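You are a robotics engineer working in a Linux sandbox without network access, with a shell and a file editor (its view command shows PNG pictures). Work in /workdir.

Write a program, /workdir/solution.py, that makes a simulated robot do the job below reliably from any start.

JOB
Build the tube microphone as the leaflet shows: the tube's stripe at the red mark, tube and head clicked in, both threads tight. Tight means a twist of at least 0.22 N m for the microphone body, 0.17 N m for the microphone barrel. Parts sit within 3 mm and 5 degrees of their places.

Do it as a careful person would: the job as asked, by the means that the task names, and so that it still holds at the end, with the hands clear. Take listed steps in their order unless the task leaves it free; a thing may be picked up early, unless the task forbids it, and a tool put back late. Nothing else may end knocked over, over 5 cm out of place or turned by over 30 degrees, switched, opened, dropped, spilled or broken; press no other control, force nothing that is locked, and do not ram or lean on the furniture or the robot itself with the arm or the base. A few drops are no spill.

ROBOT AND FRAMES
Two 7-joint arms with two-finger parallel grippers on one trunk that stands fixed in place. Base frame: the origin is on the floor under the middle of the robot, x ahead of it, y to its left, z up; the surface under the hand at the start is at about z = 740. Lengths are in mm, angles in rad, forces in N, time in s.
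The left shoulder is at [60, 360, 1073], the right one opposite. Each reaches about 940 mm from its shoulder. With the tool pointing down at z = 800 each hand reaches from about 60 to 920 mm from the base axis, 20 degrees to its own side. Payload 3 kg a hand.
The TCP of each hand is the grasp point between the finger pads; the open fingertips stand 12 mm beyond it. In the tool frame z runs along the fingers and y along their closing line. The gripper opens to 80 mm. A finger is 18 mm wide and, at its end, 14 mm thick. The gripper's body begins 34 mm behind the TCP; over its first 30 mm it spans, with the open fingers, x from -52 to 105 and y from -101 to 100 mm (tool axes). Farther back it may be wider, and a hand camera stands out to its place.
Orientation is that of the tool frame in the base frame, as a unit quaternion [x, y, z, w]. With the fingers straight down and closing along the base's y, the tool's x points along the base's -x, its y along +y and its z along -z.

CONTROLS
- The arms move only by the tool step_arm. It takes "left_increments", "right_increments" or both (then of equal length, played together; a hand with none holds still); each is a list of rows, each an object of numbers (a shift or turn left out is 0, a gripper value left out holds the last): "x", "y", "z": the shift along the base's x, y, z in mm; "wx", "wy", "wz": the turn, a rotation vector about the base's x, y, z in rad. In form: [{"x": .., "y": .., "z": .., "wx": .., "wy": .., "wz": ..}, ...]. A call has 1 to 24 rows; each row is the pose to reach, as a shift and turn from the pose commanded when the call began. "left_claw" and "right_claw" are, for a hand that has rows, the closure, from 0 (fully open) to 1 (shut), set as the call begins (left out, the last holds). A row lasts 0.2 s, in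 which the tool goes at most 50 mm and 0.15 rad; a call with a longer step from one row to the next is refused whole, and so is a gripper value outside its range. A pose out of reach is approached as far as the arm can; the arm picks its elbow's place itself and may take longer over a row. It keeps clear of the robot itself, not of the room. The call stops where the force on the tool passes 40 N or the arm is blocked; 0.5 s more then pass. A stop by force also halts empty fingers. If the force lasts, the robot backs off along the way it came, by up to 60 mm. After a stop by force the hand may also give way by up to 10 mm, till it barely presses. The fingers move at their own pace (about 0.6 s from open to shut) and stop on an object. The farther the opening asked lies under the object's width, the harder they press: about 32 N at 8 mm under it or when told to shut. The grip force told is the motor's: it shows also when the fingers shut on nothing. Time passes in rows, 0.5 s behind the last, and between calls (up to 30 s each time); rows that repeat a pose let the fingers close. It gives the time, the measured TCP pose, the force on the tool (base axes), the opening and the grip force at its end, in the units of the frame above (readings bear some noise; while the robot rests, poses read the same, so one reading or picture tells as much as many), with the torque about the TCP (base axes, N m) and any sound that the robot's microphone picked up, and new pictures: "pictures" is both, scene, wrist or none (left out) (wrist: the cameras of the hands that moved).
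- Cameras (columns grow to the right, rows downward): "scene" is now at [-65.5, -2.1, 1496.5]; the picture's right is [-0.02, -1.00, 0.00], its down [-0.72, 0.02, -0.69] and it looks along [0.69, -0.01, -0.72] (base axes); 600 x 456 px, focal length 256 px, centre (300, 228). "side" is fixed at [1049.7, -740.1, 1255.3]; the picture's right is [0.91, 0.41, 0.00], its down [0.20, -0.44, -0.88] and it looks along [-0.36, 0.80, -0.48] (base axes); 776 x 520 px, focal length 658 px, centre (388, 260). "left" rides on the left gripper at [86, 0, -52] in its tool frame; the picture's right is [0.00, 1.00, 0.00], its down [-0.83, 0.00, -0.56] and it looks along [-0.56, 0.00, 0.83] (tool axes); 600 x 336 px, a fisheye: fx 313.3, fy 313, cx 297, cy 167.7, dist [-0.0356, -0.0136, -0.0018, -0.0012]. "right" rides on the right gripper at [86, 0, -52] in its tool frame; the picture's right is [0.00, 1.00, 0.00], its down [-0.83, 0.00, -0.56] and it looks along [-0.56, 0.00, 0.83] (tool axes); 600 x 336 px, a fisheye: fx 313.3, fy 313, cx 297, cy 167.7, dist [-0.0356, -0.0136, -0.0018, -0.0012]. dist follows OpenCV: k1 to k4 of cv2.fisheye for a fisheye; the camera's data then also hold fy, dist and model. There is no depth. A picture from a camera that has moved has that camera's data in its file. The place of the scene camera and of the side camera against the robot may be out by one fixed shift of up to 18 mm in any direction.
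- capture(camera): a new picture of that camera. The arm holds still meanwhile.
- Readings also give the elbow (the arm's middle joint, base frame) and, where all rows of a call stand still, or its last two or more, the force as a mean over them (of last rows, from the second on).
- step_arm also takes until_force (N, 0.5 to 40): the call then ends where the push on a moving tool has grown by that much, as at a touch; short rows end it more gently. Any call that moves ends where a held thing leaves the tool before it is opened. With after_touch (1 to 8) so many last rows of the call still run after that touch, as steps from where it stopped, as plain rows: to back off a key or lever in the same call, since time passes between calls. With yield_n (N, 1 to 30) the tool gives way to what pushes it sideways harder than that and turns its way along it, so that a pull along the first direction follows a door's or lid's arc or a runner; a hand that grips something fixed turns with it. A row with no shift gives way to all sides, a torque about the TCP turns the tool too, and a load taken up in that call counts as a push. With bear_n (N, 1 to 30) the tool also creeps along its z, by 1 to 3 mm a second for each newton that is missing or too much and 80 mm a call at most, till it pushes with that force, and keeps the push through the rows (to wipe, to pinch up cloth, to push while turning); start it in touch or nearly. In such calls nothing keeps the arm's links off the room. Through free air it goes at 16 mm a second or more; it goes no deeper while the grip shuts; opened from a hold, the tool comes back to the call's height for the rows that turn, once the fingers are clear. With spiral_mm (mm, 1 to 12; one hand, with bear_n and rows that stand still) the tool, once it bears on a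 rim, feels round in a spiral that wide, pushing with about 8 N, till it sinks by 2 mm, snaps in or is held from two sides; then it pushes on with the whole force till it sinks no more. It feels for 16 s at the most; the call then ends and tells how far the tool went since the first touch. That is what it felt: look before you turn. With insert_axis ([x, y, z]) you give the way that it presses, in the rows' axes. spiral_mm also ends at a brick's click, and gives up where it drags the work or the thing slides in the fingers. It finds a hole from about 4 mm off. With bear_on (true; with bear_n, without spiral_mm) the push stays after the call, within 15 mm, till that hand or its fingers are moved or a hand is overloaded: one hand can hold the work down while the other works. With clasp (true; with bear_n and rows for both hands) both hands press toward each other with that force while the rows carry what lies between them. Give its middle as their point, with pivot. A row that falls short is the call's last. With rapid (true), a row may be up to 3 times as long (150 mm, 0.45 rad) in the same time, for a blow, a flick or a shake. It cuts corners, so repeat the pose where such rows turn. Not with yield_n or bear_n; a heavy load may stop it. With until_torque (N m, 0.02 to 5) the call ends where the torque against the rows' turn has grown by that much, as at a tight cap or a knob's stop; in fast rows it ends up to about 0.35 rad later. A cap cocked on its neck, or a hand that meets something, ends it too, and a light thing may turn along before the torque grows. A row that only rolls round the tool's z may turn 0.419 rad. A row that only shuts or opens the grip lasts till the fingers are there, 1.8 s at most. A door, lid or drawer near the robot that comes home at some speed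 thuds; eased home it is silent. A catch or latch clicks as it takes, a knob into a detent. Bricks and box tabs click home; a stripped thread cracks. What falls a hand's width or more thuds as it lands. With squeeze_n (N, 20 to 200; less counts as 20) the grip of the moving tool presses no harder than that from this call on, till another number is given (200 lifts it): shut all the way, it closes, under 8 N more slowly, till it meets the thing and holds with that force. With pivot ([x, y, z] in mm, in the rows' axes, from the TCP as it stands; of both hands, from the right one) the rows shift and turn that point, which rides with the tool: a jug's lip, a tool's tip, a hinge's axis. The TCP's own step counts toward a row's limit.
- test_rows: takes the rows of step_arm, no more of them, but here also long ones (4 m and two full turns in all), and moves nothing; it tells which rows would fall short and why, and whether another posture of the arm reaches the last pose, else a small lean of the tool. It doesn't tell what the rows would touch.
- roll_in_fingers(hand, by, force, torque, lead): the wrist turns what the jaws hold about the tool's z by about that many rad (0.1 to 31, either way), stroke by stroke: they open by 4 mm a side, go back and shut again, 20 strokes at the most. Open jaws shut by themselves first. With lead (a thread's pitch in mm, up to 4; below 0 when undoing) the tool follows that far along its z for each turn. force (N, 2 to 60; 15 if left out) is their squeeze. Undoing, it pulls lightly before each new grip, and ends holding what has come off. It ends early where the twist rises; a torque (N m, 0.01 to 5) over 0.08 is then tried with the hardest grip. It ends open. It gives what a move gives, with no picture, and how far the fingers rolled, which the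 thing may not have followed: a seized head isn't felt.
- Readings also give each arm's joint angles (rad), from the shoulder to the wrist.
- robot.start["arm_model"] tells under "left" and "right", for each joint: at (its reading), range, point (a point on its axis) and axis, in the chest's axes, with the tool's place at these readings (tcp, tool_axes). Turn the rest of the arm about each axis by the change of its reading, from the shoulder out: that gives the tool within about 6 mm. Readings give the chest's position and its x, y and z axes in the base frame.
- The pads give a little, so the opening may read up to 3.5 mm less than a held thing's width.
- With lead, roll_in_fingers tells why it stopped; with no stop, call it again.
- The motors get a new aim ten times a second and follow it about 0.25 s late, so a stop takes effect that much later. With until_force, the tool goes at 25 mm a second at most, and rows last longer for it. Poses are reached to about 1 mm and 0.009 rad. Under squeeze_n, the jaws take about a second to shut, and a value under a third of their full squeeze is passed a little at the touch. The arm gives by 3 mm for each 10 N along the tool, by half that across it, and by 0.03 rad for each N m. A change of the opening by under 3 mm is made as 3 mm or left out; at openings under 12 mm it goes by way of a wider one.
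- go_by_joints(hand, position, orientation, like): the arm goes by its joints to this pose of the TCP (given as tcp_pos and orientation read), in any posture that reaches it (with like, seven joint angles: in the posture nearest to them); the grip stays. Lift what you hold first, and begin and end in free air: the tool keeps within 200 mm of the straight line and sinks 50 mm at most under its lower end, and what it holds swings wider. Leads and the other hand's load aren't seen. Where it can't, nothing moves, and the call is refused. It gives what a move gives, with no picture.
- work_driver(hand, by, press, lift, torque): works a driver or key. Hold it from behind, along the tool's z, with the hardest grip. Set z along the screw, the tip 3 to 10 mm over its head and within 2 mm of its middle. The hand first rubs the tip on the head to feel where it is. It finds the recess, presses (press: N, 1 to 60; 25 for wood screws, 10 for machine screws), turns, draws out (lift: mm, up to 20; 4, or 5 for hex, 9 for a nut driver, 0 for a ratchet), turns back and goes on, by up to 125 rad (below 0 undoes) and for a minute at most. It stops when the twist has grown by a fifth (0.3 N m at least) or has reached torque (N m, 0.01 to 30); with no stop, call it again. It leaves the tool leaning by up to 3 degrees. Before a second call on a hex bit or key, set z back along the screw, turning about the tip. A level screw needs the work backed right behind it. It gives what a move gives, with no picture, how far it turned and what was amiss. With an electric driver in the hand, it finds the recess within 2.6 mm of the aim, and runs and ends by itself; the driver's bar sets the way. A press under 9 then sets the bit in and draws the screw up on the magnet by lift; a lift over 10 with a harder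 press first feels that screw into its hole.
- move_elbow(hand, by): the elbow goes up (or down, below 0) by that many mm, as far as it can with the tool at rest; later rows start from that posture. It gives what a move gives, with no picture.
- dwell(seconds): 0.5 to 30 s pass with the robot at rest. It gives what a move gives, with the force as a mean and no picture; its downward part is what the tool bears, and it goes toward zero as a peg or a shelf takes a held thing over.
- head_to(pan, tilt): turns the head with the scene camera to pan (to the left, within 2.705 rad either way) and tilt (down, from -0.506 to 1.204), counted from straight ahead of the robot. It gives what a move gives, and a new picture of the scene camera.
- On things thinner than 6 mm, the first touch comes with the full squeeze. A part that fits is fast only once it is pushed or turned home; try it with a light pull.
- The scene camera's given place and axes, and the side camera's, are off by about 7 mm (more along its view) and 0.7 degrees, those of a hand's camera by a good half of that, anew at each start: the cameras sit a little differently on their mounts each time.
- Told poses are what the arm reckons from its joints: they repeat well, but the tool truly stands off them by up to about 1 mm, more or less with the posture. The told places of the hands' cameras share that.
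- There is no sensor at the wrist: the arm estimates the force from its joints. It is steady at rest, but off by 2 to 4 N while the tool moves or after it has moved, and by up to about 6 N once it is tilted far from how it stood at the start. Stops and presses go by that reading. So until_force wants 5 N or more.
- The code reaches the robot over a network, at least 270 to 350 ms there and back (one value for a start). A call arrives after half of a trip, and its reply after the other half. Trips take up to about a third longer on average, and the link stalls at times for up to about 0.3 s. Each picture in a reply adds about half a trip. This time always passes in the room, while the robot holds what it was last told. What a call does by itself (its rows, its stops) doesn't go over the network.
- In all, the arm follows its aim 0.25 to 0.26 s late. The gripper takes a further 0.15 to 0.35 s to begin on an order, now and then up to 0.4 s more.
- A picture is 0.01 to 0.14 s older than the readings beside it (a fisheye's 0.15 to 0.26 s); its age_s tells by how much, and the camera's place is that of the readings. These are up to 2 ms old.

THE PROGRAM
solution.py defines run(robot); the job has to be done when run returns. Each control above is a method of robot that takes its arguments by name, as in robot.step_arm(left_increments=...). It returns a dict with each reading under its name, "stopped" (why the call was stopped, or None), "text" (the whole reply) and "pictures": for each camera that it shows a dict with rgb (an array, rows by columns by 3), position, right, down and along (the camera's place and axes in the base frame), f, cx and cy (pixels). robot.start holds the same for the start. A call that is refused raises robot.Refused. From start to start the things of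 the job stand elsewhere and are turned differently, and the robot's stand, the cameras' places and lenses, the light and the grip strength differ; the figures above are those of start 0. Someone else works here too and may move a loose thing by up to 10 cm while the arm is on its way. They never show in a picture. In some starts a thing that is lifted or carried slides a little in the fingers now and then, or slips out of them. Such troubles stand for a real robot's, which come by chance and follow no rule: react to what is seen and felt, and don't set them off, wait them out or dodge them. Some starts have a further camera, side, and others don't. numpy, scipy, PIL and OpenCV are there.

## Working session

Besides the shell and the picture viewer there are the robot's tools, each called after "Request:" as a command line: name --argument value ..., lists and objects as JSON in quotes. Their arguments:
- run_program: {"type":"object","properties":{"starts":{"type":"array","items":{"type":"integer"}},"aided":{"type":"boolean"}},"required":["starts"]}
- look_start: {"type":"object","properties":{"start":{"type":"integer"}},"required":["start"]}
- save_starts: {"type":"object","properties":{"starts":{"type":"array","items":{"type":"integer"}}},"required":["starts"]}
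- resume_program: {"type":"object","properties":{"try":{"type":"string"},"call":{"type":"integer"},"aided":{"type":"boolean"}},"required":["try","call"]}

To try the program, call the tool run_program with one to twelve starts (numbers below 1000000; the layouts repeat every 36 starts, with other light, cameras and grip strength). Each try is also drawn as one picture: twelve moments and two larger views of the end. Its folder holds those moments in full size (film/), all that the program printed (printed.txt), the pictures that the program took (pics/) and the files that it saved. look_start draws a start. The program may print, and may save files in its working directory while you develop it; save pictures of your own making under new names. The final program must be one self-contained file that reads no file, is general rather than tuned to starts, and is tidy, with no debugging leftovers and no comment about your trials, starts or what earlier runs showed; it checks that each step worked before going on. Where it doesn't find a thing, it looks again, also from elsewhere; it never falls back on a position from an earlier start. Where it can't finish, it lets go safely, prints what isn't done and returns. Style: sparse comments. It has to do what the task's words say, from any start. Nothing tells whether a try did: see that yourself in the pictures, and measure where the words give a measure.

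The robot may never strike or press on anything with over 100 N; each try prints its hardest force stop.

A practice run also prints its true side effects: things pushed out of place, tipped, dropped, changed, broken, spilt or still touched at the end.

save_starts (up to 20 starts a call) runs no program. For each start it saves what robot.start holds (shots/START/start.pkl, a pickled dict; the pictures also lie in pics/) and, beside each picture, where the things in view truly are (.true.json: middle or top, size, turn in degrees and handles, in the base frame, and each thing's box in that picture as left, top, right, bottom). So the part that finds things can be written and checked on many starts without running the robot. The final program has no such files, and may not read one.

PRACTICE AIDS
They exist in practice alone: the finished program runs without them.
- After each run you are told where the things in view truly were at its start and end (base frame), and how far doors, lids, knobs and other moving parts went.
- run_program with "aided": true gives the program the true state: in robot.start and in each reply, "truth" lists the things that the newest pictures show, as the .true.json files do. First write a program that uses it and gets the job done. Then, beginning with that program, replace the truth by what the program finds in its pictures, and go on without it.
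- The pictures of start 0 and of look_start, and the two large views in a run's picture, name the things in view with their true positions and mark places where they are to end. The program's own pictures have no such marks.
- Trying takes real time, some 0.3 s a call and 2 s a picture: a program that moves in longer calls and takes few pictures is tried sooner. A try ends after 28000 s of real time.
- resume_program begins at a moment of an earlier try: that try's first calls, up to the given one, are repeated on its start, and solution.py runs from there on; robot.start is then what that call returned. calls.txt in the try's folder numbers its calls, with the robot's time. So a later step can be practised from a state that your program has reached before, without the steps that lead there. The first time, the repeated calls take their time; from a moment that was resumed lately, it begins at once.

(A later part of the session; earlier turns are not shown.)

```bash
cd /workdir/dev; cat h_scout.py i_hands.py
```

```text
# ---------------------------------------------------------------- keeping track of the things

STATIONS = (((430, 340), (430, 40), (730, 40), (730, 340)), ((580, 480), (380, 190), (590, 190), (800, 190)))
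YAWS = np.linspace(0, 2 * np.pi, 24, endpoint=False)
LOOSE = ("ring", "barrel", "body", "tube", "head", "washer")
RACKED = shift(-62, 0, 2)
STANDING = (4, 4, 0.1, 0.003, 0.003, 0.02)


def grasp(height, yaw=0.0, lean=0.0):
    """A tool pose in a part's frame. It leans about the closing line; -pi/2 puts the camera by the lower end."""
    return spin(Z, yaw) @ shift(z=height) @ DOWN @ spin(Y, lean)


def backed(T, *distances):
    return [T @ shift(z=-distance) for distance in distances]


def aim(eye, target, right):
    """The tool pose that puts the hand's camera at the eye, looking at the target."""
    z = unit(np.subtract(target, eye))
    x = unit(right - z * (right @ z))
    return pose(eye, np.c_[x, np.cross(z, x), z]) @ inv(CAMERA)


def rolled_like(T, model):
    """The pose turned about its own z to lie nearest to the model."""
    twist = T[:3, :3].T @ model[:3, :3]
    return T @ spin(Z, np.arctan2(twist[1, 0] - twist[0, 1], twist[0, 0] + twist[1, 1]))


class Scout(Rig):
    def known(self, *but):
        return [(T, SHAPES[name]) for name, T in self.things.items() if name not in but]

    def room(self, points, *but):
        """Distance of the points from the nearest thing."""
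        return np.min([shape.distance(put(inv(T), points)) for T, shape in self.known(*but)], axis=0)

    def note(self, name, T, quality, doubt):
        if quality > doubt:
            self.things[name] = T
        return quality > doubt

    def empty_hands(self):
        return [hand for hand in HANDS if hand not in self.held]

    def overview(self, stations):
        """Pictures of the whole table from both hands, taken high above it."""
        views = []
        for hand in self.empty_hands():
            self.park(OTHER[hand])
            for x, y in stations:
                eye = np.array([x, y * self.arms[hand].side, 1160.0])
                near = x < 600
                self.go(hand, [[aim(eye, (x + 90 if near else x - 10, 0.94 * eye[1], TABLE), Y if near else -Y)]])
                views.append(self.look(hand))
            if self.casts[hand] is None:
                own = views[-len(stations):]
                self.casts[hand], self.mounts[hand] = mat_colour(own), find_mount(own)
                for view in own:
                    view.cast = self.casts[hand]
        return views

    def find(self, names):
        """Finds these things anew, from more places if need be. Gives the pictures."""
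        views, last = [], {name: self.things[name] for name in names if name in self.things and name != "shield"}
        for stations, doubt in zip(STATIONS, (0.3, 0.2)):
            views += self.overview(stations)
            self.things = {name: T for name, T in self.things.items() if name not in names}
            for name in last:
                self.note(name, *Search(name, views, self.known()).settle(last[name]), 0.4)
            for name in names:
                if name == "shield" and "rack" in self.things:
                    self.note(name, *fit(SHAPES[name], self.things["rack"] @ RACKED, views, STANDING), 0.35)
                if name not in self.things:
                    self.note(name, *Search(name, views, self.known()).best(), doubt)
            if all(name in self.things for name in names):
                break
        return views

    def study_tube(self):
        """From afar its glass hardly shows, nor so which way it lies."""
        if "tube" in self.things:
            self.spot("tube", self.peer(put(self.things["tube"], 15 * Z), distance=110))

    def survey(self):
        for hand in HANDS:
            self.jaws(hand, 80)
            self.glide(hand, moved(self.at[hand], max(1110 - self.at[hand][2, 3], 0) * Z))
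        views = self.find(("leaflet", "rack", "shield", "foot", *LOOSE))
        for name in ("leaflet", "rack", "foot"):
            if name not in self.things:
                raise Trouble(f"the {name} isn't to be seen")
        upright = [(T, SHAPES[name]) for name, T in self.things.items()
                   if name in ("foot", "rack", "ring", "body", "washer") and T[2, 2] > 0.99]
        for hand in HANDS:
            self.mounts[hand] = find_mount([view for view in views if view.hand == hand], upright)
        self.fence_off(Search("foot", views, self.known()))
        self.study_tube()

    def fence_off(self, search):
        """Keeps the arms out of what lies beyond the sides of the mat."""
        for side in (-1, 1):
            ys = side * np.arange(380, 800, 10)
            ground = np.stack(np.meshgrid(np.arange(450, 900, 15), ys, [TABLE], indexing="ij"), -1)[:, :, 0]
            beyond = ys[np.median(search.presence("mat", ground), axis=0) < 0.2]
            if len(beyond):
                self.fences.append(Box((200, 1300), sorted((beyond[0] + 10 * side, 1500 * side)), (0, 1010)))

    def peer(self, point, distance=90):
        """A close picture of a point, from the hand that gets there best."""
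        slants = [(yaw, lean) for yaw in YAWS[::2] for lean in (0, -0.3, 0.3, -0.6)]
        paths = [backed(shift(*point) @ grasp(0, *slant), distance) for slant in slants]
        costs = np.abs(slants)[:, 1]
        hand = max(self.empty_hands(), key=lambda hand: (self.plan(hand, paths, 80, skip=(OTHER[hand],))[0] - costs).max())
        self.park(OTHER[hand])
        self.go(hand, paths, costs)
        return self.look(hand)

    def sight_work(self, view, others=(), pivot=STUD):
        """Moves the foot, and what is built on it, to where the picture shows them."""
        foot, others = self.things["foot"], [*others, *self.known(*self.built)]
        work = Group(*[Placed(inv(foot) @ self.things[name], solid) for name in self.built for solid in SHAPES[name].solids])
        frame = shift(*foot[:2, 3], TABLE) @ spin(Z, bearing(foot[:, 0])) @ pivot
        settle = lambda yaw, *freedom: fit(work, frame @ spin(Z, yaw) @ inv(pivot), [view], freedom, frame, others)
        T, share = settle(0, 3, 3, 0.3, 1e-4, 1e-4, 0.02)
        if share < 0.55:
            other = max((settle(yaw, 5, 5, 0.3, 1e-4, 1e-4, 0.12) for yaw in YAWS), key=second)
            T, share = other if other[1] > share + 0.1 else (T, share)
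        if share < 0.35:
            raise FootMoved("the foot isn't where it was")
        for name in self.built:
            self.things[name] = T @ inv(foot) @ self.things[name]

    def spot(self, name, view):
        """Looks for a part on the table near its last place. Tells whether it is there."""
        last = self.things[name]
        view.cast = light_at(view, last[:3, 3])
        search = Search(name, [view], self.known(name))
        T, quality = search.settle(last)
        for radius, doubt in ((40, 0.45), (130, 0.3)):
            if quality < doubt:
                other = search.best(last[:2, 3] - radius, last[:2, 3] + radius)
                T, quality = other if other[1] > quality + 0.1 else (T, quality)
        return self.note(name, T, quality, 0.25)


# ---------------------------------------------------------------- taking and passing parts

# Height of the grasp point on a part, and the width there: from its top end, and from its side.
END_GRIP = {"washer": (13, 43), "body": (20, 52), "tube": (38, 27), "ring": (13, 39), "barrel": (76, 52),
            "head": (1, 50), "shield": (212, 10)}
SIDE_GRIP = {"tube": (8, 33), "barrel": (26, 52), "head": (-32, 23), "shield": (104, 12.6)}
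SPARE_GRIPS = {"tube": ((8, 33), (28, 27), (40, 27)), "barrel": ((20, 52), (50, 52), (72, 52)),
               "body": ((8, 52), (20, 52), (42, 40))}
THREADS = ("body", "barrel")
PLAY = 16
ROLLS = np.array([spin(Z, yaw) for yaw in YAWS])
Grasp = namedtuple("Grasp", "pose width cost")
Choice = namedtuple("Choice", "hand grasp opening posture")


def end_grasps(name, leans=(0,)):
    height, width = END_GRIP[name]
    return [Grasp(grasp(height + min(8 * abs(lean), 3) * (height < 15), yaw, lean), width, 1.5 * abs(lean))
            for yaw in (YAWS[6::12] if name == "shield" else YAWS) for lean in {*leans, *np.negative(leans)}]


def side_grasps(name):
    height, width = SIDE_GRIP[name]
    yaws, backs = (YAWS[::12], (6, 9)) if name == "shield" else (YAWS, (0, 5))
    return [Grasp(grasp(height, yaw, -np.pi / 2 - lean) @ shift(z=-back), width, abs(lean) + back / 10)
            for yaw in yaws for lean in (0, -0.15, 0.15, 0.3, 0.5) for back in backs]


def any_grasps(name, T):
    """Grasps that will do to bring a part to a better place, or to turn it over."""
    leans, tilt = np.arange(-7, 8) / 8, between(T[:3, 2], Z)
    over = lambda height, yaws, rolls, width: [
        Grasp(inv(T) @ shift(*put(T, height * Z)) @ grasp(0, yaw, lean) @ spin(X, roll), width, abs(lean))
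        for yaw in yaws for lean in leans[1::2] for roll in rolls]
    if name == "head":
        return over(0, YAWS, (-0.25, 0, 0.25), 50)
    if name not in SPARE_GRIPS:
        return end_grasps(name, leans[1::2])
    grasps = [Grasp(grasp(height, yaw, flip * tilt + lean) @ shift(z=-3), width, abs(lean))
              for height, width in SPARE_GRIPS[name] for yaw in YAWS for lean in leans
              for flip in ((1,) if abs(T[2, 2]) > 0.9 else (-1, 1))]
    if name == "tube":
        grasps += over(22, bearing(T[:, 2]) + np.array([-0.5, 0.5]) * np.pi, (0,), 71)
    return grasps


def from_above(tool):
    return tool[2, 2] < -0.6 and abs(tool[2, 1]) < 0.55


def laid_down(name, G, width):
    """The most usual way in which a part held at G can be put on the table, and its rank. None if there is none."""
    balls = hand_balls(min(width + PLAY, 80))
    for rank, rest in enumerate(RESTS[name]):
        rests = rest @ (ROLLS if name in ROUND else ROLLS[::12])
        tools = rests @ G
        free = (tools[:, 2, :3] @ balls[:, :3].T + tools[:, 2, 3:] - balls[:, 3]).min(1) > 0
        if free.any():
            return rests[free][tools[free, 2, 2].argmin()], rank
    return None, None


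class Hands(Scout):
    makeshift = False  # whether the held part has to be set down and taken anew

    def choose(self, name, grasps, hands=HANDS, play=PLAY):
        """The hand that can best take a part, with its best grasp, or None."""
        T, options = self.things[name], []
        for width in {g.width for g in grasps}:
            closed, opening = hand_balls(width + 4), min(width + play, 80)
            fit_for = [g for g in grasps if g.width == width and from_above(T @ g.pose)
                       and (SHAPES[name].distance(put(g.pose, closed[:, :3])) > closed[:, 3]).all()]
            for hand in hands if fit_for else ():
                paths = [[*backed(T @ g.pose, 80, 40, 15, 0), moved(T @ g.pose, 25 * Z)] for g in fit_for]
                scores, postures = self.plan(hand, paths, opening, skip=(OTHER[hand], name))
                options += [(score - g.cost - 2 * abs((T @ g.pose)[2, 1]), Choice(hand, g, opening, q))
                            for score, g, q in zip(scores, fit_for, postures) if score > -np.inf]
        return max(options, key=lambda option: option[0])[1] if options else None

    def best_grasp(self, name, users):
        """A grasp that gets the part by its top end into one of these hands, at once or by passing it."""
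        if self.things[name][2, 2] > 0.9:
            upright = self.choose(name, end_grasps(name), users)
            return upright or name not in THREADS and self.choose(name, end_grasps(name, (0.15, 0.3, 0.45)), users)
        return name in SIDE_GRIP and self.choose(name, side_grasps(name), [OTHER[hand] for hand in users])

    def spare_grasp(self, name, below=np.inf):
        T, grasps = self.things[name], []
        for g in any_grasps(name, T) if name in ROUND else side_grasps(name):
            rest, rank = laid_down(name, g.pose, g.width) if from_above(T @ g.pose) else (None, None)
            if rest is not None and rank < below:
                grasps.append(g._replace(cost=g.cost + 1 + (rest @ g.pose)[2, 2] + 4 * rank))
        return self.choose(name, grasps) or self.choose(name, grasps, play=8)

    def sight(self, hand, name):
        """Looks at a thing close up. Tells whether it is there."""
        view, T = self.look(hand), self.things[name]
        if name == "foot":
            self.sight_work(view)
            return True
        if T[2, 2] > 0.9 and (name == "shield" or T[2, 3] > TABLE + 10):
            return self.note(name, *fit(SHAPES[name], T, [view], STANDING, others=self.known(name, "rack")), 0.3)
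        return self.spot(name, view)

    def close_in(self, hand, name, G, width, T):
        """Feels its way to the grasp G on a part at T, and shuts the fingers. Draws back if that fails."""
        opening = self.opening(hand)
        self.glide(hand, T @ G @ shift(z=-25))
        self.step(hand, T @ G, 25, until_force=12)
        if gap(self.at[hand], T @ G) < 4:
            self.jaws(hand, max(width - (5.5 if name == "ring" else 12), 0))
        if not width - min(8, width / 2) < self.opening(hand) < width + 3 or self.slack(hand):
            self.jaws(hand, opening)
            self.glide(hand, T @ G @ shift(z=-80))
            raise Trouble(f"the fingers didn't get hold of the {name}")
        self.held[hand], self.widths[hand] = (name, inv(G)), self.opening(hand)

    def pick(self, name, choice):
        """Grips a part, unless a close look shows that the grasp won't do."""
        hand, G, planned = choice.hand, choice.grasp.pose, self.things[name]
        self.park(OTHER[hand])
        self.jaws(hand, choice.opening)
        self.travel(hand, choice.posture)
        for distance in (80, 40):
            if not self.sight(hand, name):
                raise Trouble(f"the {name} isn't where it was")
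            T = rolled_like(self.things[name], planned) if name in ROUND else self.things[name]
            path = backed(T @ G, distance, 40, 15, 0)
            if (gap(T, planned) > 15 or between(T[:3, 2], planned[:3, 2]) > 0.3
                    or self.plan(hand, [path], choice.opening, from_here=True, skip=(name,))[0][0] == -np.inf):
                return False
            self.glide(hand, path[0])
            self.glide(hand, path[1])
            planned = T
        self.close_in(hand, name, G, choice.grasp.width, T)
        del self.things[name]
        return True

    def has_swung(self, hand, view):
        """Finds where the part now sits in the fingers. A swing is hard to see from here, so it has to be plain."""
        name, grip = self.held[hand]
        if name == "ring":  # squeezed out of its shape
            return False
        settle = lambda swing, *freedom: fit(SHAPES[name], view.tool @ spin(Y, swing) @ grip, [view], freedom, view.tool)
        fits = [settle(0, 3, 0.2, 3, 1e-4, 1e-4, 1e-4)]
        if fits[0][1] < 0.75 and name != "washer":
            fits += [settle(swing, 4, 0.3, 4, 1e-4, 0.08, 1e-4) for swing in np.linspace(-1.2, 1.2, 13)]
        sizes = np.array([len(visible_outline(view, SHAPES[name], T)[0]) for T, _ in fits])
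        merits = sizes * [1.5 * share - 0.5 for _, share in fits] / max(sizes[0], np.median(sizes), 1)
        swung = np.array([between(T[:3, 2], fits[0][0][:3, 2]) > 0.14 for T, _ in fits])
        best = np.argmax(merits - 0.2 * swung)
        self.held[hand] = name, inv(view.tool) @ fits[best * swung[best]][0]
        return swung[best]

    def check_load(self, hand):
        """A picture of the held part, which has to sit as it was taken."""
        view = self.look(hand)
        if self.has_swung(hand, view):
            self.makeshift = True
            raise Trouble(f"the {self.held[hand][0]} has swung in the fingers")
        return view

    def open_up(self, hand):
        name, grip = self.held.pop(hand)
        self.things[name] = self.at[hand] @ grip
        self.jaws(hand, min(self.widths[hand] + PLAY, 80))

    def let_go(self, hand, back=60):
        if hand in self.held:
            self.open_up(hand)
        self.glide(hand, self.at[hand] @ shift(z=-back))

    def free_spots(self):
        """Places on the mat, the roomiest and nearest to the middle first."""
        spots = lattice(range(440, 821, 30), range(-330, 331, 30), (TABLE + 20,), 0)[:, :3]
        room = np.minimum(self.room(spots), self.room(spots + 80 * Z))
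        merit = np.minimum(room, 130) - 0.15 * np.linalg.norm(spots[:, :2] - (600, 0), axis=1)
        return [shift(*spots[k, :2], TABLE) for k in np.argsort(-merit) if room[k] > 55]

    def put_down(self, hand, users=None):
        """Sets the held part down, where it can be taken well for these hands."""
        self.has_swung(hand, self.look(hand))
        name, grip = self.held[hand]
        rest, rank = laid_down(name, inv(grip) @ shift(z=-2), self.widths[hand])
        for spot in self.free_spots()[:40] if rest is not None else ():
            places = spot @ ROLLS @ rest
            paths = [[moved(T, 50 * Z), *backed(T, 0, 60)] for T in places @ inv(grip)]
            scores, postures = self.plan(hand, paths, self.widths[hand] + PLAY, (name, grip), floor=TABLE - 2, skip=(OTHER[hand],))
            for k in np.argsort(-scores)[:min(4, (scores > -np.inf).sum())]:
                self.things[name] = places[k]
                handy = not users or self.best_grasp(name, users) or rank and self.spare_grasp(name, rank)
                del self.things[name]
                if handy:
                    self.park(OTHER[hand])
                    self.travel(hand, postures[k])
                    self.glide(hand, moved(paths[k][1], 12 * Z))
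                    self.step(hand, moved(paths[k][1], -3 * Z), 15, until_force=6)
                    self.let_go(hand)
                    self.things[name] = places[k]
                    return
        raise Trouble(f"there is no room to set the {name} down")

    def meet(self, holder, own, theirs, opening):
        """Slants the held part between the hands, and brings the other one before the grasp `theirs`."""
        other = OTHER[holder]
        name, grip = self.held[holder]
        grip = rolled_like(grip, inv(own))
        self.held[holder] = name, grip
        side = self.arms[holder if own[2, 2] < -0.7 else other].side
        sites = np.array([shift(x, y, z) @ spin(Z, yaw + side * np.pi / 2) @ spin(Y, np.pi / 4) @ shift(z=-END_GRIP[name][0])
                          for x in range(450, 751, 60) for y in range(-200, 201, 100) for z in (860, 900, 950, 1000)
                          for yaw in (-0.5, 0, 0.5)])
        sweep = circle(110, END_GRIP[name][0] + 55, 20)[0]
        sites = sites[[self.room(put(T, sweep)).min() > 40 for T in sites]]
        holding, first = self.plan(holder, [backed(T @ inv(grip), 0, 50, 100) for T in sites], 60, (name, grip), skip=(other,))
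        coming, _ = self.plan(other, [backed(T @ theirs, 80, 40, 0) for T in sites], opening, skip=(holder,))
        merit = holding + coming - sites[:, 2, 3] / 150
        for k in np.argsort(-merit)[:min(12, (merit > -np.inf).sum())]:
            if self.plan(other, [backed(sites[k] @ theirs, 80, 40, 0)], opening, partner=first[k], skip=(name,))[0][0] > -np.inf:
                self.park(other)
                self.travel(holder, first[k])
                self.jaws(other, opening)
                self.check_load(holder)
                self.go(other, [backed(self.at[holder] @ self.held[holder][1] @ theirs, 80, 40, 0)], skip=(name,))
                return
        raise Trouble(f"there is no room for both hands at the {name}")

    def watch(self, holder):
        """The other hand's picture of the held part, and the part's pose in it."""
        name, grip = self.held[holder]
        view = self.look(OTHER[holder])
        view.blockers.append((self.at[holder], hand_solid(self.opening(holder))))
        T, share = fit(SHAPES[name], self.at[holder] @ grip, [view], (2, 2, 2, 1e-4, 0.05, 1e-4), self.at[holder])
        return view, T

    def face(self, holder):
        """Brings the other hand before the free end of the held part. Gives its grasp and width there."""
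        name, grip = self.held[holder]
        end = grasp(END_GRIP[name][0], np.pi if name in ROUND else np.pi / 2), END_GRIP[name][1]
        side = grasp(SIDE_GRIP[name][0], 0, -np.pi / 2), SIDE_GRIP[name][1]
        own, theirs = (end, side) if grip[2, 2] < -0.7 else (side, end)
        self.meet(holder, own[0], theirs[0], theirs[1] + PLAY)
        return theirs

    def hand_over(self, giver):
        """Passes a part that is held from its side to the other hand's grip on its top end, or the other way."""
        taker, name = OTHER[giver], self.held[giver][0]
        G, width = self.face(giver)
        for _ in range(2):
            _, T = self.watch(giver)
            self.glide(taker, T @ G @ shift(z=-50))
        self.close_in(taker, name, G, width, T)
        del self.held[giver]
        self.jaws(giver, 80)
        self.glide(giver, self.at[giver] @ shift(z=-80))

    def take(self, name, users):
        """Gets a part by its top end into one of these hands, and tells which."""
        for _ in range(10):
            hand = next(iter(self.held), None)
            if hand and self.makeshift:
                self.empty(users)
            elif hand and self.held[hand][1][2, 2] > -0.7:
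                self.hand_over(hand)
            elif hand:
                return hand
            elif name not in self.things:
                raise Trouble(f"the {name} isn't to be seen")
            else:
                best = self.best_grasp(name, users)
                choice, self.makeshift = best or self.spare_grasp(name), not best
                if not choice:
                    break
                if self.pick(name, choice):
                    self.glide(choice.hand, moved(self.at[choice.hand], 25 * Z), 60)
        raise Trouble(f"no hand can take the {name}")

    def empty(self, users=None):
        """Sets down what is held."""
        for hand, (name, grip) in list(self.held.items()):
            if laid_down(name, inv(grip) @ shift(z=-2), self.widths[hand])[0] is None and name in SIDE_GRIP:
                self.hand_over(hand)
            self.put_down(next(iter(self.held)), users)
```

```bash
cd /workdir/dev; cat j_site.py k_build.py
```

```text
# ---------------------------------------------------------------- choosing where to build

# What each part sits on, where, and how far above that it enters.
SEATS = {"washer": ("foot", STUD, 25), "body": ("foot", STUD @ shift(z=14), 11), "tube": ("body", shift(z=48), 14),
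         "ring": ("tube", shift(z=16), 42), "barrel": ("body", shift(z=26), 80), "head": ("barrel", shift(z=140.4), 10),
         "shield": ("foot", SLOT @ shift(z=-18), 18)}
SOLE = lattice(np.linspace(-85, 85, 9), np.linspace(-55, 55, 6), (0,), 0)[:, :3]
LEANS = (0, -0.25, 0.25, -0.5, 0.5)
BLOCK_GRASPS = [Grasp(SLOT @ grasp(5 * abs(lean) - 4, yaw, lean), width, 1.5 * abs(lean) + (26 - width) / 20)
                for yaw, width in zip(YAWS[::6], (26, 18, 26, 18)) for lean in LEANS]
STUD_GRASPS = [Grasp(STUD @ grasp(14 + 6 * abs(lean), yaw, lean), 10, 1.5 * abs(lean) + abs(np.cos(yaw)))
               for yaw in YAWS for lean in LEANS]
LIFT = 3


class Planner(Hands):
    def seat(self, name):
        base, offset, _ = SEATS[name]
        return self.things[base] @ offset

    def users(self, name, least=0.5):
        """The hands that reach the seat of this part, turned any way that the job may need."""
        def rate(hand, base, yaws, heights):
            paths = [[self.things["foot"] @ base @ grasp(height, yaw) for height in heights] for yaw in yaws]
            return self.plan(hand, paths, 80, skip=(OTHER[hand], "foot", name, *LOOSE))[0]

        if name == "shield":
            return [hand for hand in HANDS if rate(hand, SLOT, YAWS[6::12], (260, 195)).max() > least + 0.5]
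        return [hand for hand in HANDS if rate(hand, STUD, YAWS[::2], (245, 120, 15)).min() > least]

    def beyond(self, hand, points):
        return np.clip(np.hypot(*(points - self.arms[hand].shoulder).T[:2]) - 740, 0, 60)

    def detours(self, foot):
        """How many parts would have to be moved before they can be used, with the foot at this pose."""
        kept, self.things = self.things, {**self.things, "foot": foot}
        users = self.users("body", 1)
        if users and self.best_grasp("shield", self.users("shield", 1)):
            count = 0
            for name in SEATS:
                count += name in LOOSE and name in kept and not self.best_grasp(name, users)
                self.things[name] = self.seat(name)
        else:  # of no use, but nearer is a step on the way
            count = 10 + min(self.beyond(hand, (foot @ STUD)[:3, 3]) for hand in HANDS) / 20
        self.things = kept
        return count

    def foot_sites(self, yaws):
        """Free poses for the foot, the likeliest first."""
        here = self.things["foot"]
        sites = np.array([shift(x, y, TABLE) @ spin(Z, bearing(here[:, 0]) + yaw)
                          for x in range(400, 801, 20) for y in range(-300, 301, 20) for yaw in yaws])
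        room = self.room((SOLE + 10 * Z) @ sites[:, :3, :3].mT + sites[:, None, :3, 3], "foot").min(1)
        sites, room = sites[room > 20], room[room > 20]
        studs, slots = (sites @ STUD)[:, :3, 3], (sites @ SLOT)[:, :3, 3]
        merit = (np.minimum(room, 40) + 0.6 * np.minimum(self.room(studs, "foot"), 150)
                 - sum(self.beyond(hand, studs) for hand in HANDS)
                 - self.beyond("left" if self.things["rack"][1, 3] > 0 else "right", slots))
        apart = lambda T: np.linalg.norm(sites[:, :3, 3] - T[:3, 3], axis=1) + 40 * (1 - sites[:, :3, 0] @ T[:3, 0])
        site = here
        for thrift in (0.1, 0.25, 0.6) * 12:
            merit[apart(site) < 30] = -np.inf
            site = sites[np.argmax(merit - thrift * apart(here))]
            yield site

    def foot_way(self, site):
        """The poses in which the foot slides to a site, clear of everything. Empty if there is no such way."""
        start = self.things["foot"]
        bends = np.random.default_rng(0).normal(0, (60, 60, 0.7), (60, 3)) * np.linspace(0, 1, 60)[:, None] ** 0.5
        for x, y, angle in bends:
            via = moved(blend(start, site, 0.5) @ spin(Z, angle), (x, y, 0))
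            way = [start, *(blend(A, B, k / 5) for A, B in ((start, via), (via, site)) for k in range(1, 6))]
            room = self.room(np.array([put(T, SOLE + 8 * Z) for T in way]), "foot").min(1)
            if room.min() > min(room[0] - 1, 12):
                return way
        return []

    def foot_grasp(self, grasps, way):
        options = []
        paths = [backed(way[0] @ g.pose, 80, 0) + [T @ g.pose for T in way[2::2]] + backed(way[-1] @ g.pose, 60) for g in grasps]
        for hand in HANDS:
            scores, postures = self.plan(hand, paths, 26 + PLAY, skip=(OTHER[hand], "foot"))
            options += [(Choice(hand, g, g.width + PLAY, q), score - g.cost)
                        for score, g, q in zip(scores, grasps, postures) if score > -np.inf]
        return max(options, key=second)[0] if options else None

    def foot_move(self):
        """A better site for the foot with the grasp to bring it there, or None. The round stud can't turn it."""
        here = self.things["foot"]
        needed = sum(name in self.things and not self.best_grasp(name, HANDS) for name in LOOSE)
        least, move = self.detours(here), None
        for grasps, yaws in ((BLOCK_GRASPS, YAWS[::2]), (STUD_GRASPS, (0,))):
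            if least <= needed or move or not self.foot_grasp(grasps, [here]):
                continue
            for site in self.foot_sites(yaws):
                way = self.foot_way(site)
                cost = self.detours(site) + 0.1 + gap(site, here) / 2000 if way else np.inf
                choice = cost < least and self.foot_grasp(grasps, way)
                if choice:
                    least, move = cost, (site, choice)
                if least < needed + 0.4:
                    break
        return move

    def slide_foot(self, hand, site):
        G = inv(self.held[hand][1])
        self.things["foot"] = self.at[hand] @ inv(G)
        try:
            for T in self.foot_way(site)[1:]:
                stopped = self.step(hand, moved(T @ G, LIFT * Z), 60)
                self.things["foot"] = T
                if stopped:
                    raise Trouble(stopped)
        finally:
            self.held.pop(hand, None)
            self.jaws(hand, self.widths[hand] + PLAY)
            self.let_go(hand, 60)
        self.sight_work(self.look(hand), pivot=shift(*G[:3, 3]))

    def place_foot(self):
        """Brings the foot to where the hands can build on it."""
        for _ in range(4):
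            move = self.foot_move()
            if not move:
                return
            site, choice = move
            self.empty()
            if self.pick("foot", choice):
                self.slide_foot(choice.hand, site)


# ---------------------------------------------------------------- building

# How far above its seat a part may stand once it has entered, before it is pushed or screwed home.
ENTERED = {"washer": 4, "body": 8.5, "tube": 5.5, "ring": 9, "barrel": 9, "head": 8, "shield": 4}
CLICKS = ("tube", "head")
# Where the fingertips can press on a part: its top, and their opening.
TOPS = {"washer": (14, 20), "tube": (58, 0), "ring": (12, 31), "head": (24.6, 0), "shield": (220, 0)}
RING_DROP = 30  # pinched, the ring is oval and would jam on the glass; let go this high, it slides down by itself
TWIST = {"body": 0.35, "barrel": 0.27}
DEGREES = np.radians(np.arange(360))
AROUND = np.c_[np.cos(DEGREES), np.sin(DEGREES), 0 * DEGREES]


def peak(profile):
    """Angle and height of the highest narrow peak in a profile round a circle."""
    best = sum(np.roll(profile, k) for k in range(-3, 4)).argmax()
    near = np.arange(-12, 13)
    values = np.roll(profile, -best)[near]
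    weights = np.maximum(values - values.max() / 2, 1e-9)
    return np.radians(best + weights @ near / weights.sum()), values.max()


def base_profile(view, T):
    """Paleness round the tube's base, where it faces the camera."""
    points = put(T, 16.4 * AROUND[:, None] + np.linspace(3, 13, 11)[:, None] * Z)
    facing = (unit(view.eye - points[:, 5]) * (AROUND @ T[:3, :3].T)).sum(1) > 0.4
    pale = np.percentile(sample(view.logs, view.project(points))[..., 1:].mean(-1), 25, axis=1)
    return np.ma.array(pale - np.median(pale[facing]), mask=~facing)


def stripe_in(profiles):
    """A glint stays put while the tube turns, so the stripe is what all pictures agree on."""
    profiles = np.ma.array(profiles)
    return peak((profiles.min(0) + np.ma.median(profiles, 0)).filled(0) / 2)


class Builder(Planner):
    def set_on(self, hand):
        """Lines the held part up over its seat, and lowers it till it has entered."""
        name, grip = self.held[hand]
        entry = SEATS[name][2]
        yaws = {"tube": (0,), "shield": (0, np.pi)}.get(name, YAWS)
        goal = lambda yaw, lift: moved(self.seat(name) @ spin(Z, yaw) @ inv(self.held[hand][1]), lift * Z)
        self.park(OTHER[hand])
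        paths = [[goal(yaw, lift) for lift in (entry + 30, entry, 0)] for yaw in yaws]
        scores, postures = self.plan(hand, paths, self.widths[hand] + PLAY, skip=(name,))
        if scores.max() == -np.inf:
            raise Trouble(f"the {hand} arm can't set the {name} on")
        best = np.argmax(scores - (name in THREADS) * 0.1 * abs(postures[:, 6] - self.arms[hand].middle))
        yaw = yaws[best]
        self.travel(hand, postures[best])
        for lift in (entry + 12, entry + 5, entry + 5):
            view = self.check_load(hand)
            self.sight_work(view, [(view.tool @ self.held[hand][1], SHAPES[name])])
            self.glide(hand, goal(yaw, lift), 40)
        self.step(hand, goal(yaw, RING_DROP if name == "ring" else -2), 15, until_force=7)
        highest = RING_DROP + 4 if name == "ring" else ENTERED[name]
        if self.height(hand) > highest and name != "ring":
            self.step(hand, self.at[hand], rest=2, bear_n=10, spiral_mm=3, insert_axis=[0, 0, -1])
        if self.height(hand) > highest or name == "barrel" and not self.snapped:
            self.glide(hand, goal(yaw, entry + 20), 30)
            raise Trouble(f"the {name} doesn't go on")

    def height(self, hand):
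        """How far the held part is above its seat."""
        name, grip = self.held[hand]
        return (self.told(hand) @ grip)[2, 3] - self.seat(name)[2, 3]

    def click_in(self, hand, name):
        for force, speed in ((24, 4), (31, 4), (37, 4), (40, 15)):
            if not self.snapped:
                self.step(hand, moved(self.at[hand], -(ENTERED[name] + 0.3 * force) * Z), speed, until_force=force)
        if not self.snapped:
            self.glide(hand, moved(self.at[hand], 35 * Z), 30)
            raise Trouble(f"the {name} doesn't click in")

    def tamp(self, name):
        """Presses a part that has entered home with the fingertips. Tells which hand did it."""
        top, opening = TOPS[name]
        goal = lambda yaw, lift: self.seat(name) @ grasp(top + 12 + lift, yaw)
        paths = [[goal(yaw, lift) for lift in (ENTERED[name] + 50, 3)] for yaw in YAWS]
        hand = max(self.empty_hands(), key=lambda hand: self.plan(hand, paths, opening, skip=(OTHER[hand], name))[0].max())
        self.park(OTHER[hand])
        self.jaws(hand, opening)
        yaw = YAWS[self.go(hand, paths, skip=(name,))]
        self.sight_work(self.look(hand))
        self.glide(hand, goal(yaw, ENTERED[name] + 8))
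        self.step(hand, goal(yaw, -5), 15, until_force=10)
        if name in CLICKS:
            self.click_in(hand, name)
        self.glide(hand, goal(yaw, 50))
        self.jaws(hand, 80)
        return hand

    def twist(self, hand):
        """Turns the tool on a little, and gives the torque about it."""
        self.step(hand, self.at[hand] @ spin(Z, 0.028), rest=1)
        return self.reading[f"{hand}_moment"][2]

    def tighten(self, hand, squeeze):
        """Tells whether a twist well over the one asked for was reached. Single readings are too noisy for that."""
        arm = self.arms[hand]
        back = min(arm.side * (self.joints(hand)[6] - arm.middle) + 1.2, 0)
        self.glide(hand, rolled_like(shift(*self.at[hand][:3, 3]) @ DOWN, self.at[hand]) @ spin(Z, back))
        idle, twists = np.mean([self.twist(hand) for _ in range(5)]), [0] * 6
        self.jaws(hand, 0, squeeze)
        tight = False
        while not tight and len(twists) < 30:
            twists.append(self.twist(hand) - idle)
            tight = min(twists[-2:]) > 0.5 or np.mean(twists[-3:]) > 0.43 or np.mean(twists[-6:]) > 0.36
        self.jaws(hand, self.widths[hand] + PLAY)
        return tight

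    def screw_on(self, hand):
        name, grip = self.held.pop(hand)
        self.things[name] = rolled_like(self.seat(name), self.at[hand] @ grip)
        for turns, squeeze in ((2.5, 25), (2.5, 25), (1, 32), (1, 200), (1, 25)):  # a harder grip shakes the reading
            stopped = self.call("roll_in_fingers", hand=hand, by=2 * np.pi * turns, force=15, torque=TWIST[name], lead=1.5)["stopped"]
            self.at[hand] = self.told(hand)
            if (stopped or turns == 1) and self.tighten(hand, squeeze):
                return
        self.let_go(hand)
        raise Trouble(f"the {name} doesn't get tight")

    def roll_range(self, hand):
        """The least and the greatest angle that the wrist has room to roll to."""
        arm, q = self.arms[hand], self.joints(hand)
        Q = line(np.r_[q[:6], arm.low[6] + 0.15], np.r_[q[:6], arm.high[6] - 0.15], 0.1)
        blocked = Q[self.clearance(hand, Q, self.opening(hand), self.held[hand]) < 0, 6]
        return max(blocked[blocked < q[6]] + 0.1, default=Q[0, 6]), min(blocked[blocked > q[6]] - 0.1, default=Q[-1, 6])

    def inspect(self, hand):
        """Turns the held part before the other hand's camera, to learn its tilt and where the tube's stripe is."""
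        if gap(*self.at.values()) > 200:
            self.face(hand)
        else:
            self.check_load(hand)
        (name, grip), now = self.held[hand], self.joints(hand)[6]
        near, far = sorted(self.roll_range(hand), key=lambda end: abs(end - now))
        tilts, weights, profiles = [], [], []
        for roll in np.linspace(near, far, 9) if name == "tube" else [np.clip(far, now - np.pi / 2, now + np.pi / 2)]:
            self.swing(hand, np.r_[self.joints(hand)[:6], roll])
            view, T = self.watch(hand)
            tilts.append(rotvec((inv(self.at[hand]) @ T @ inv(grip))[:3, :3])[1])
            weights.append((self.at[hand][:3, 1] @ view.tool[:3, 2]) ** 2)
            profiles.append(base_profile(view, T))
        grip = spin(Y, np.average(tilts, weights=weights)) @ grip
        if name == "tube":
            angle, strength = stripe_in(profiles)
            if strength < 0.25:
                raise Trouble("the tube's stripe isn't to be seen")
            grip = grip @ spin(Z, angle)
        self.held[hand] = name, grip

    def find_mark(self, view):
        """Sets the built body's x through its red mark."""
        T, others = self.things["body"], self.known("body")
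        T, _ = fit(SHAPES["body"], T, [view], (2, 2, 1, 1e-4, 1e-4, 1e-4), others=others)
        points = put(T, AROUND[:, None] * np.linspace(13, 18, 6)[:, None] + 48 * Z)
        redness = (sample(view.logs, view.project(points)) @ (1, -1, 0)).mean(1)
        angle, strength = peak(redness - np.median(redness))
        if strength < 0.2:
            raise Trouble("the body's red mark isn't to be seen")
        self.things["body"], _ = fit(SHAPES["body"], T @ spin(Z, angle), [view], (1, 1, 0.5, 1e-4, 1e-4, 0.03),
                                     others=others)

    def stands_at(self, name, view):
        """How far above its seat the picture shows a part that isn't held; infinite if it hasn't entered."""
        self.sight_work(view)
        seat = rolled_like(self.seat(name), self.things.get(name, UPRIGHT)) if name in ROUND else self.seat(name)
        T, share = max((fit(SHAPES[name], moved(seat, lift * Z), [view], (1, 1, 1.5, 0.01, 0.01, 1e-4), others=self.known(name))
                        for lift in range(0, int(ENTERED[name]) + 1, 4)), key=second)
        height, doubt = T[2, 3] - seat[2, 3], 0.52 if name in ("body", "ring", "barrel") else 0.38
        return height if height > -4 and self.note(name, T, share, doubt) else np.inf

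    def fit_new(self, name):
        """Brings a part from the table to its seat. Tells which hand did it."""
        hand = self.take(name, self.users(name))
        if name in SIDE_GRIP and name in ROUND:
            self.inspect(hand)
        self.set_on(hand)
        if name in THREADS:
            self.screw_on(hand)
        elif name in CLICKS:
            self.click_in(hand, name)
        elif name != "ring":
            self.step(hand, moved(self.at[hand], -8 * Z), 8, until_force=10)
        self.let_go(hand)
        return hand

    def fit_again(self, name):
        """Drives home a part that has entered its seat. Tells which hand did it."""
        if name not in THREADS:
            return self.tamp(name)
        choice = self.best_grasp(name, HANDS)
        if not choice or not self.pick(name, choice):
            raise Trouble(f"no hand can take hold of the {name} again")
        self.screw_on(choice.hand)
        self.let_go(choice.hand)
        return choice.hand

    def add(self, name):
        """Takes one step of the leaflet, from wherever the part is by now."""
        if name == "barrel" and not self.snapped:  # the tube was heard to come out
            self.empty()
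            self.tamp("tube")
        entered = name in self.things and gap(self.things[name], self.seat(name)) < ENTERED[name]
        view = self.look(self.fit_again(name) if entered else self.fit_new(name))
        if self.stands_at(name, view) > (ENTERED[name] if entered else 4.5):  # driven home twice, touch outweighs sight
            raise Trouble(f"the {name} doesn't sit in its place")
        if name == "body":
            self.find_mark(view)
        if name == "barrel":
            self.snapped = False  # from here on the sounds are the head's
        if name == "shield" and not self.snapped:
            self.tamp("head")
        self.built.append(name)

    def find_work(self, *others):
        last = self.things["foot"]
        on_foot = {part: inv(last) @ self.things[part] for part in self.built}
        self.find(["foot", *others])
        foot = self.things.setdefault("foot", last)
        self.things.update({part: foot @ T for part, T in on_foot.items()})

    def on_seat(self, name):
        view = self.peer(put(self.seat(name), END_GRIP[name][0] * Z), 70)
        return self.stands_at(name, view) < np.inf

    def pluck_ring(self):
        """Feels for a ring that is cocked on the tube's top, and lifts it off. Tells whether it was there."""
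        hand, (height, width) = self.users("ring")[0], END_GRIP["ring"]
        places = lambda: moved(self.seat("ring"), (RING_DROP - 4) * Z) @ ROLLS
        self.things.pop("ring", None)
        self.park(OTHER[hand])
        self.jaws(hand, 60)
        best = self.go(hand, [backed(T @ grasp(height), 70, 0) for T in places()])
        self.sight_work(self.look(hand))
        try:
            self.close_in(hand, "ring", grasp(height), width, places()[best])
        except Trouble:
            return False
        self.makeshift = True
        self.glide(hand, moved(self.at[hand], 45 * Z), 20)
        return True

    def regroup(self, name, doubt_foot):
        """Finds out where things are after a step that failed."""
        last = [*self.at.values(), *([self.things[name]] if name in self.things else [])]
        by_seat = name in SEATS and min(np.hypot(*(T - self.seat(name))[:2, 3]) for T in last) < 40
        for hand in self.empty_hands():
            path = backed(self.at[hand], 0, 50)
            if self.at[hand][2, 3] < TABLE + 150 and self.plan(hand, [path[1:]], self.opening(hand), from_here=True)[0][0] > -np.inf:
                self.glide(hand, path[1])
            if self.held:
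                self.park(hand)
        if name == "foot":
            return self.find_work(*LOOSE)
        if doubt_foot:
            self.find_work()
            if name == "washer":
                self.place_foot()
        if self.held or by_seat and (self.on_seat(name) or name == "ring" and self.pluck_ring()):
            return
        self.find(["rack", "shield"] if name == "shield" else [part for part in LOOSE if part not in self.built])
        if "tube" not in self.built:
            self.study_tube()
        if name not in self.things and not by_seat and not self.on_seat(name) and name == "ring":
            self.pluck_ring()

    def persist(self, name, action, attempts):
        """Repeats a step till it has worked. Tells whether it has."""
        trouble = None
        for attempt in range(attempts):
            self.whim = 0.3 if trouble else 0.0
            try:
                if trouble:
                    self.regroup(name, isinstance(trouble, FootMoved) or attempt == 3)
                action()
                return True
            except Trouble as caught:
                trouble = caught
                print(f"Trouble with the {name}: {trouble}.")
        return False

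    def build(self):
        self.survey()
        self.persist("foot", self.place_foot, 4)
        for name in SEATS:
            if not self.persist(name, lambda: self.add(name), 8):
                raise Trouble(f"the {name} couldn't be put in place")

    def withdraw(self):
        self.empty()
        for hand in HANDS:
            self.park(hand)


def run(robot):
    job = Builder(robot)
    for action in (job.build, job.withdraw):
        try:
            action()
        except Trouble as trouble:
            print(f"Stopped: {trouble}.")
    missing = [name for name in SEATS if name not in job.built]
    print(f"Not fitted: {', '.join(missing)}." if missing else "The microphone is built.")
```

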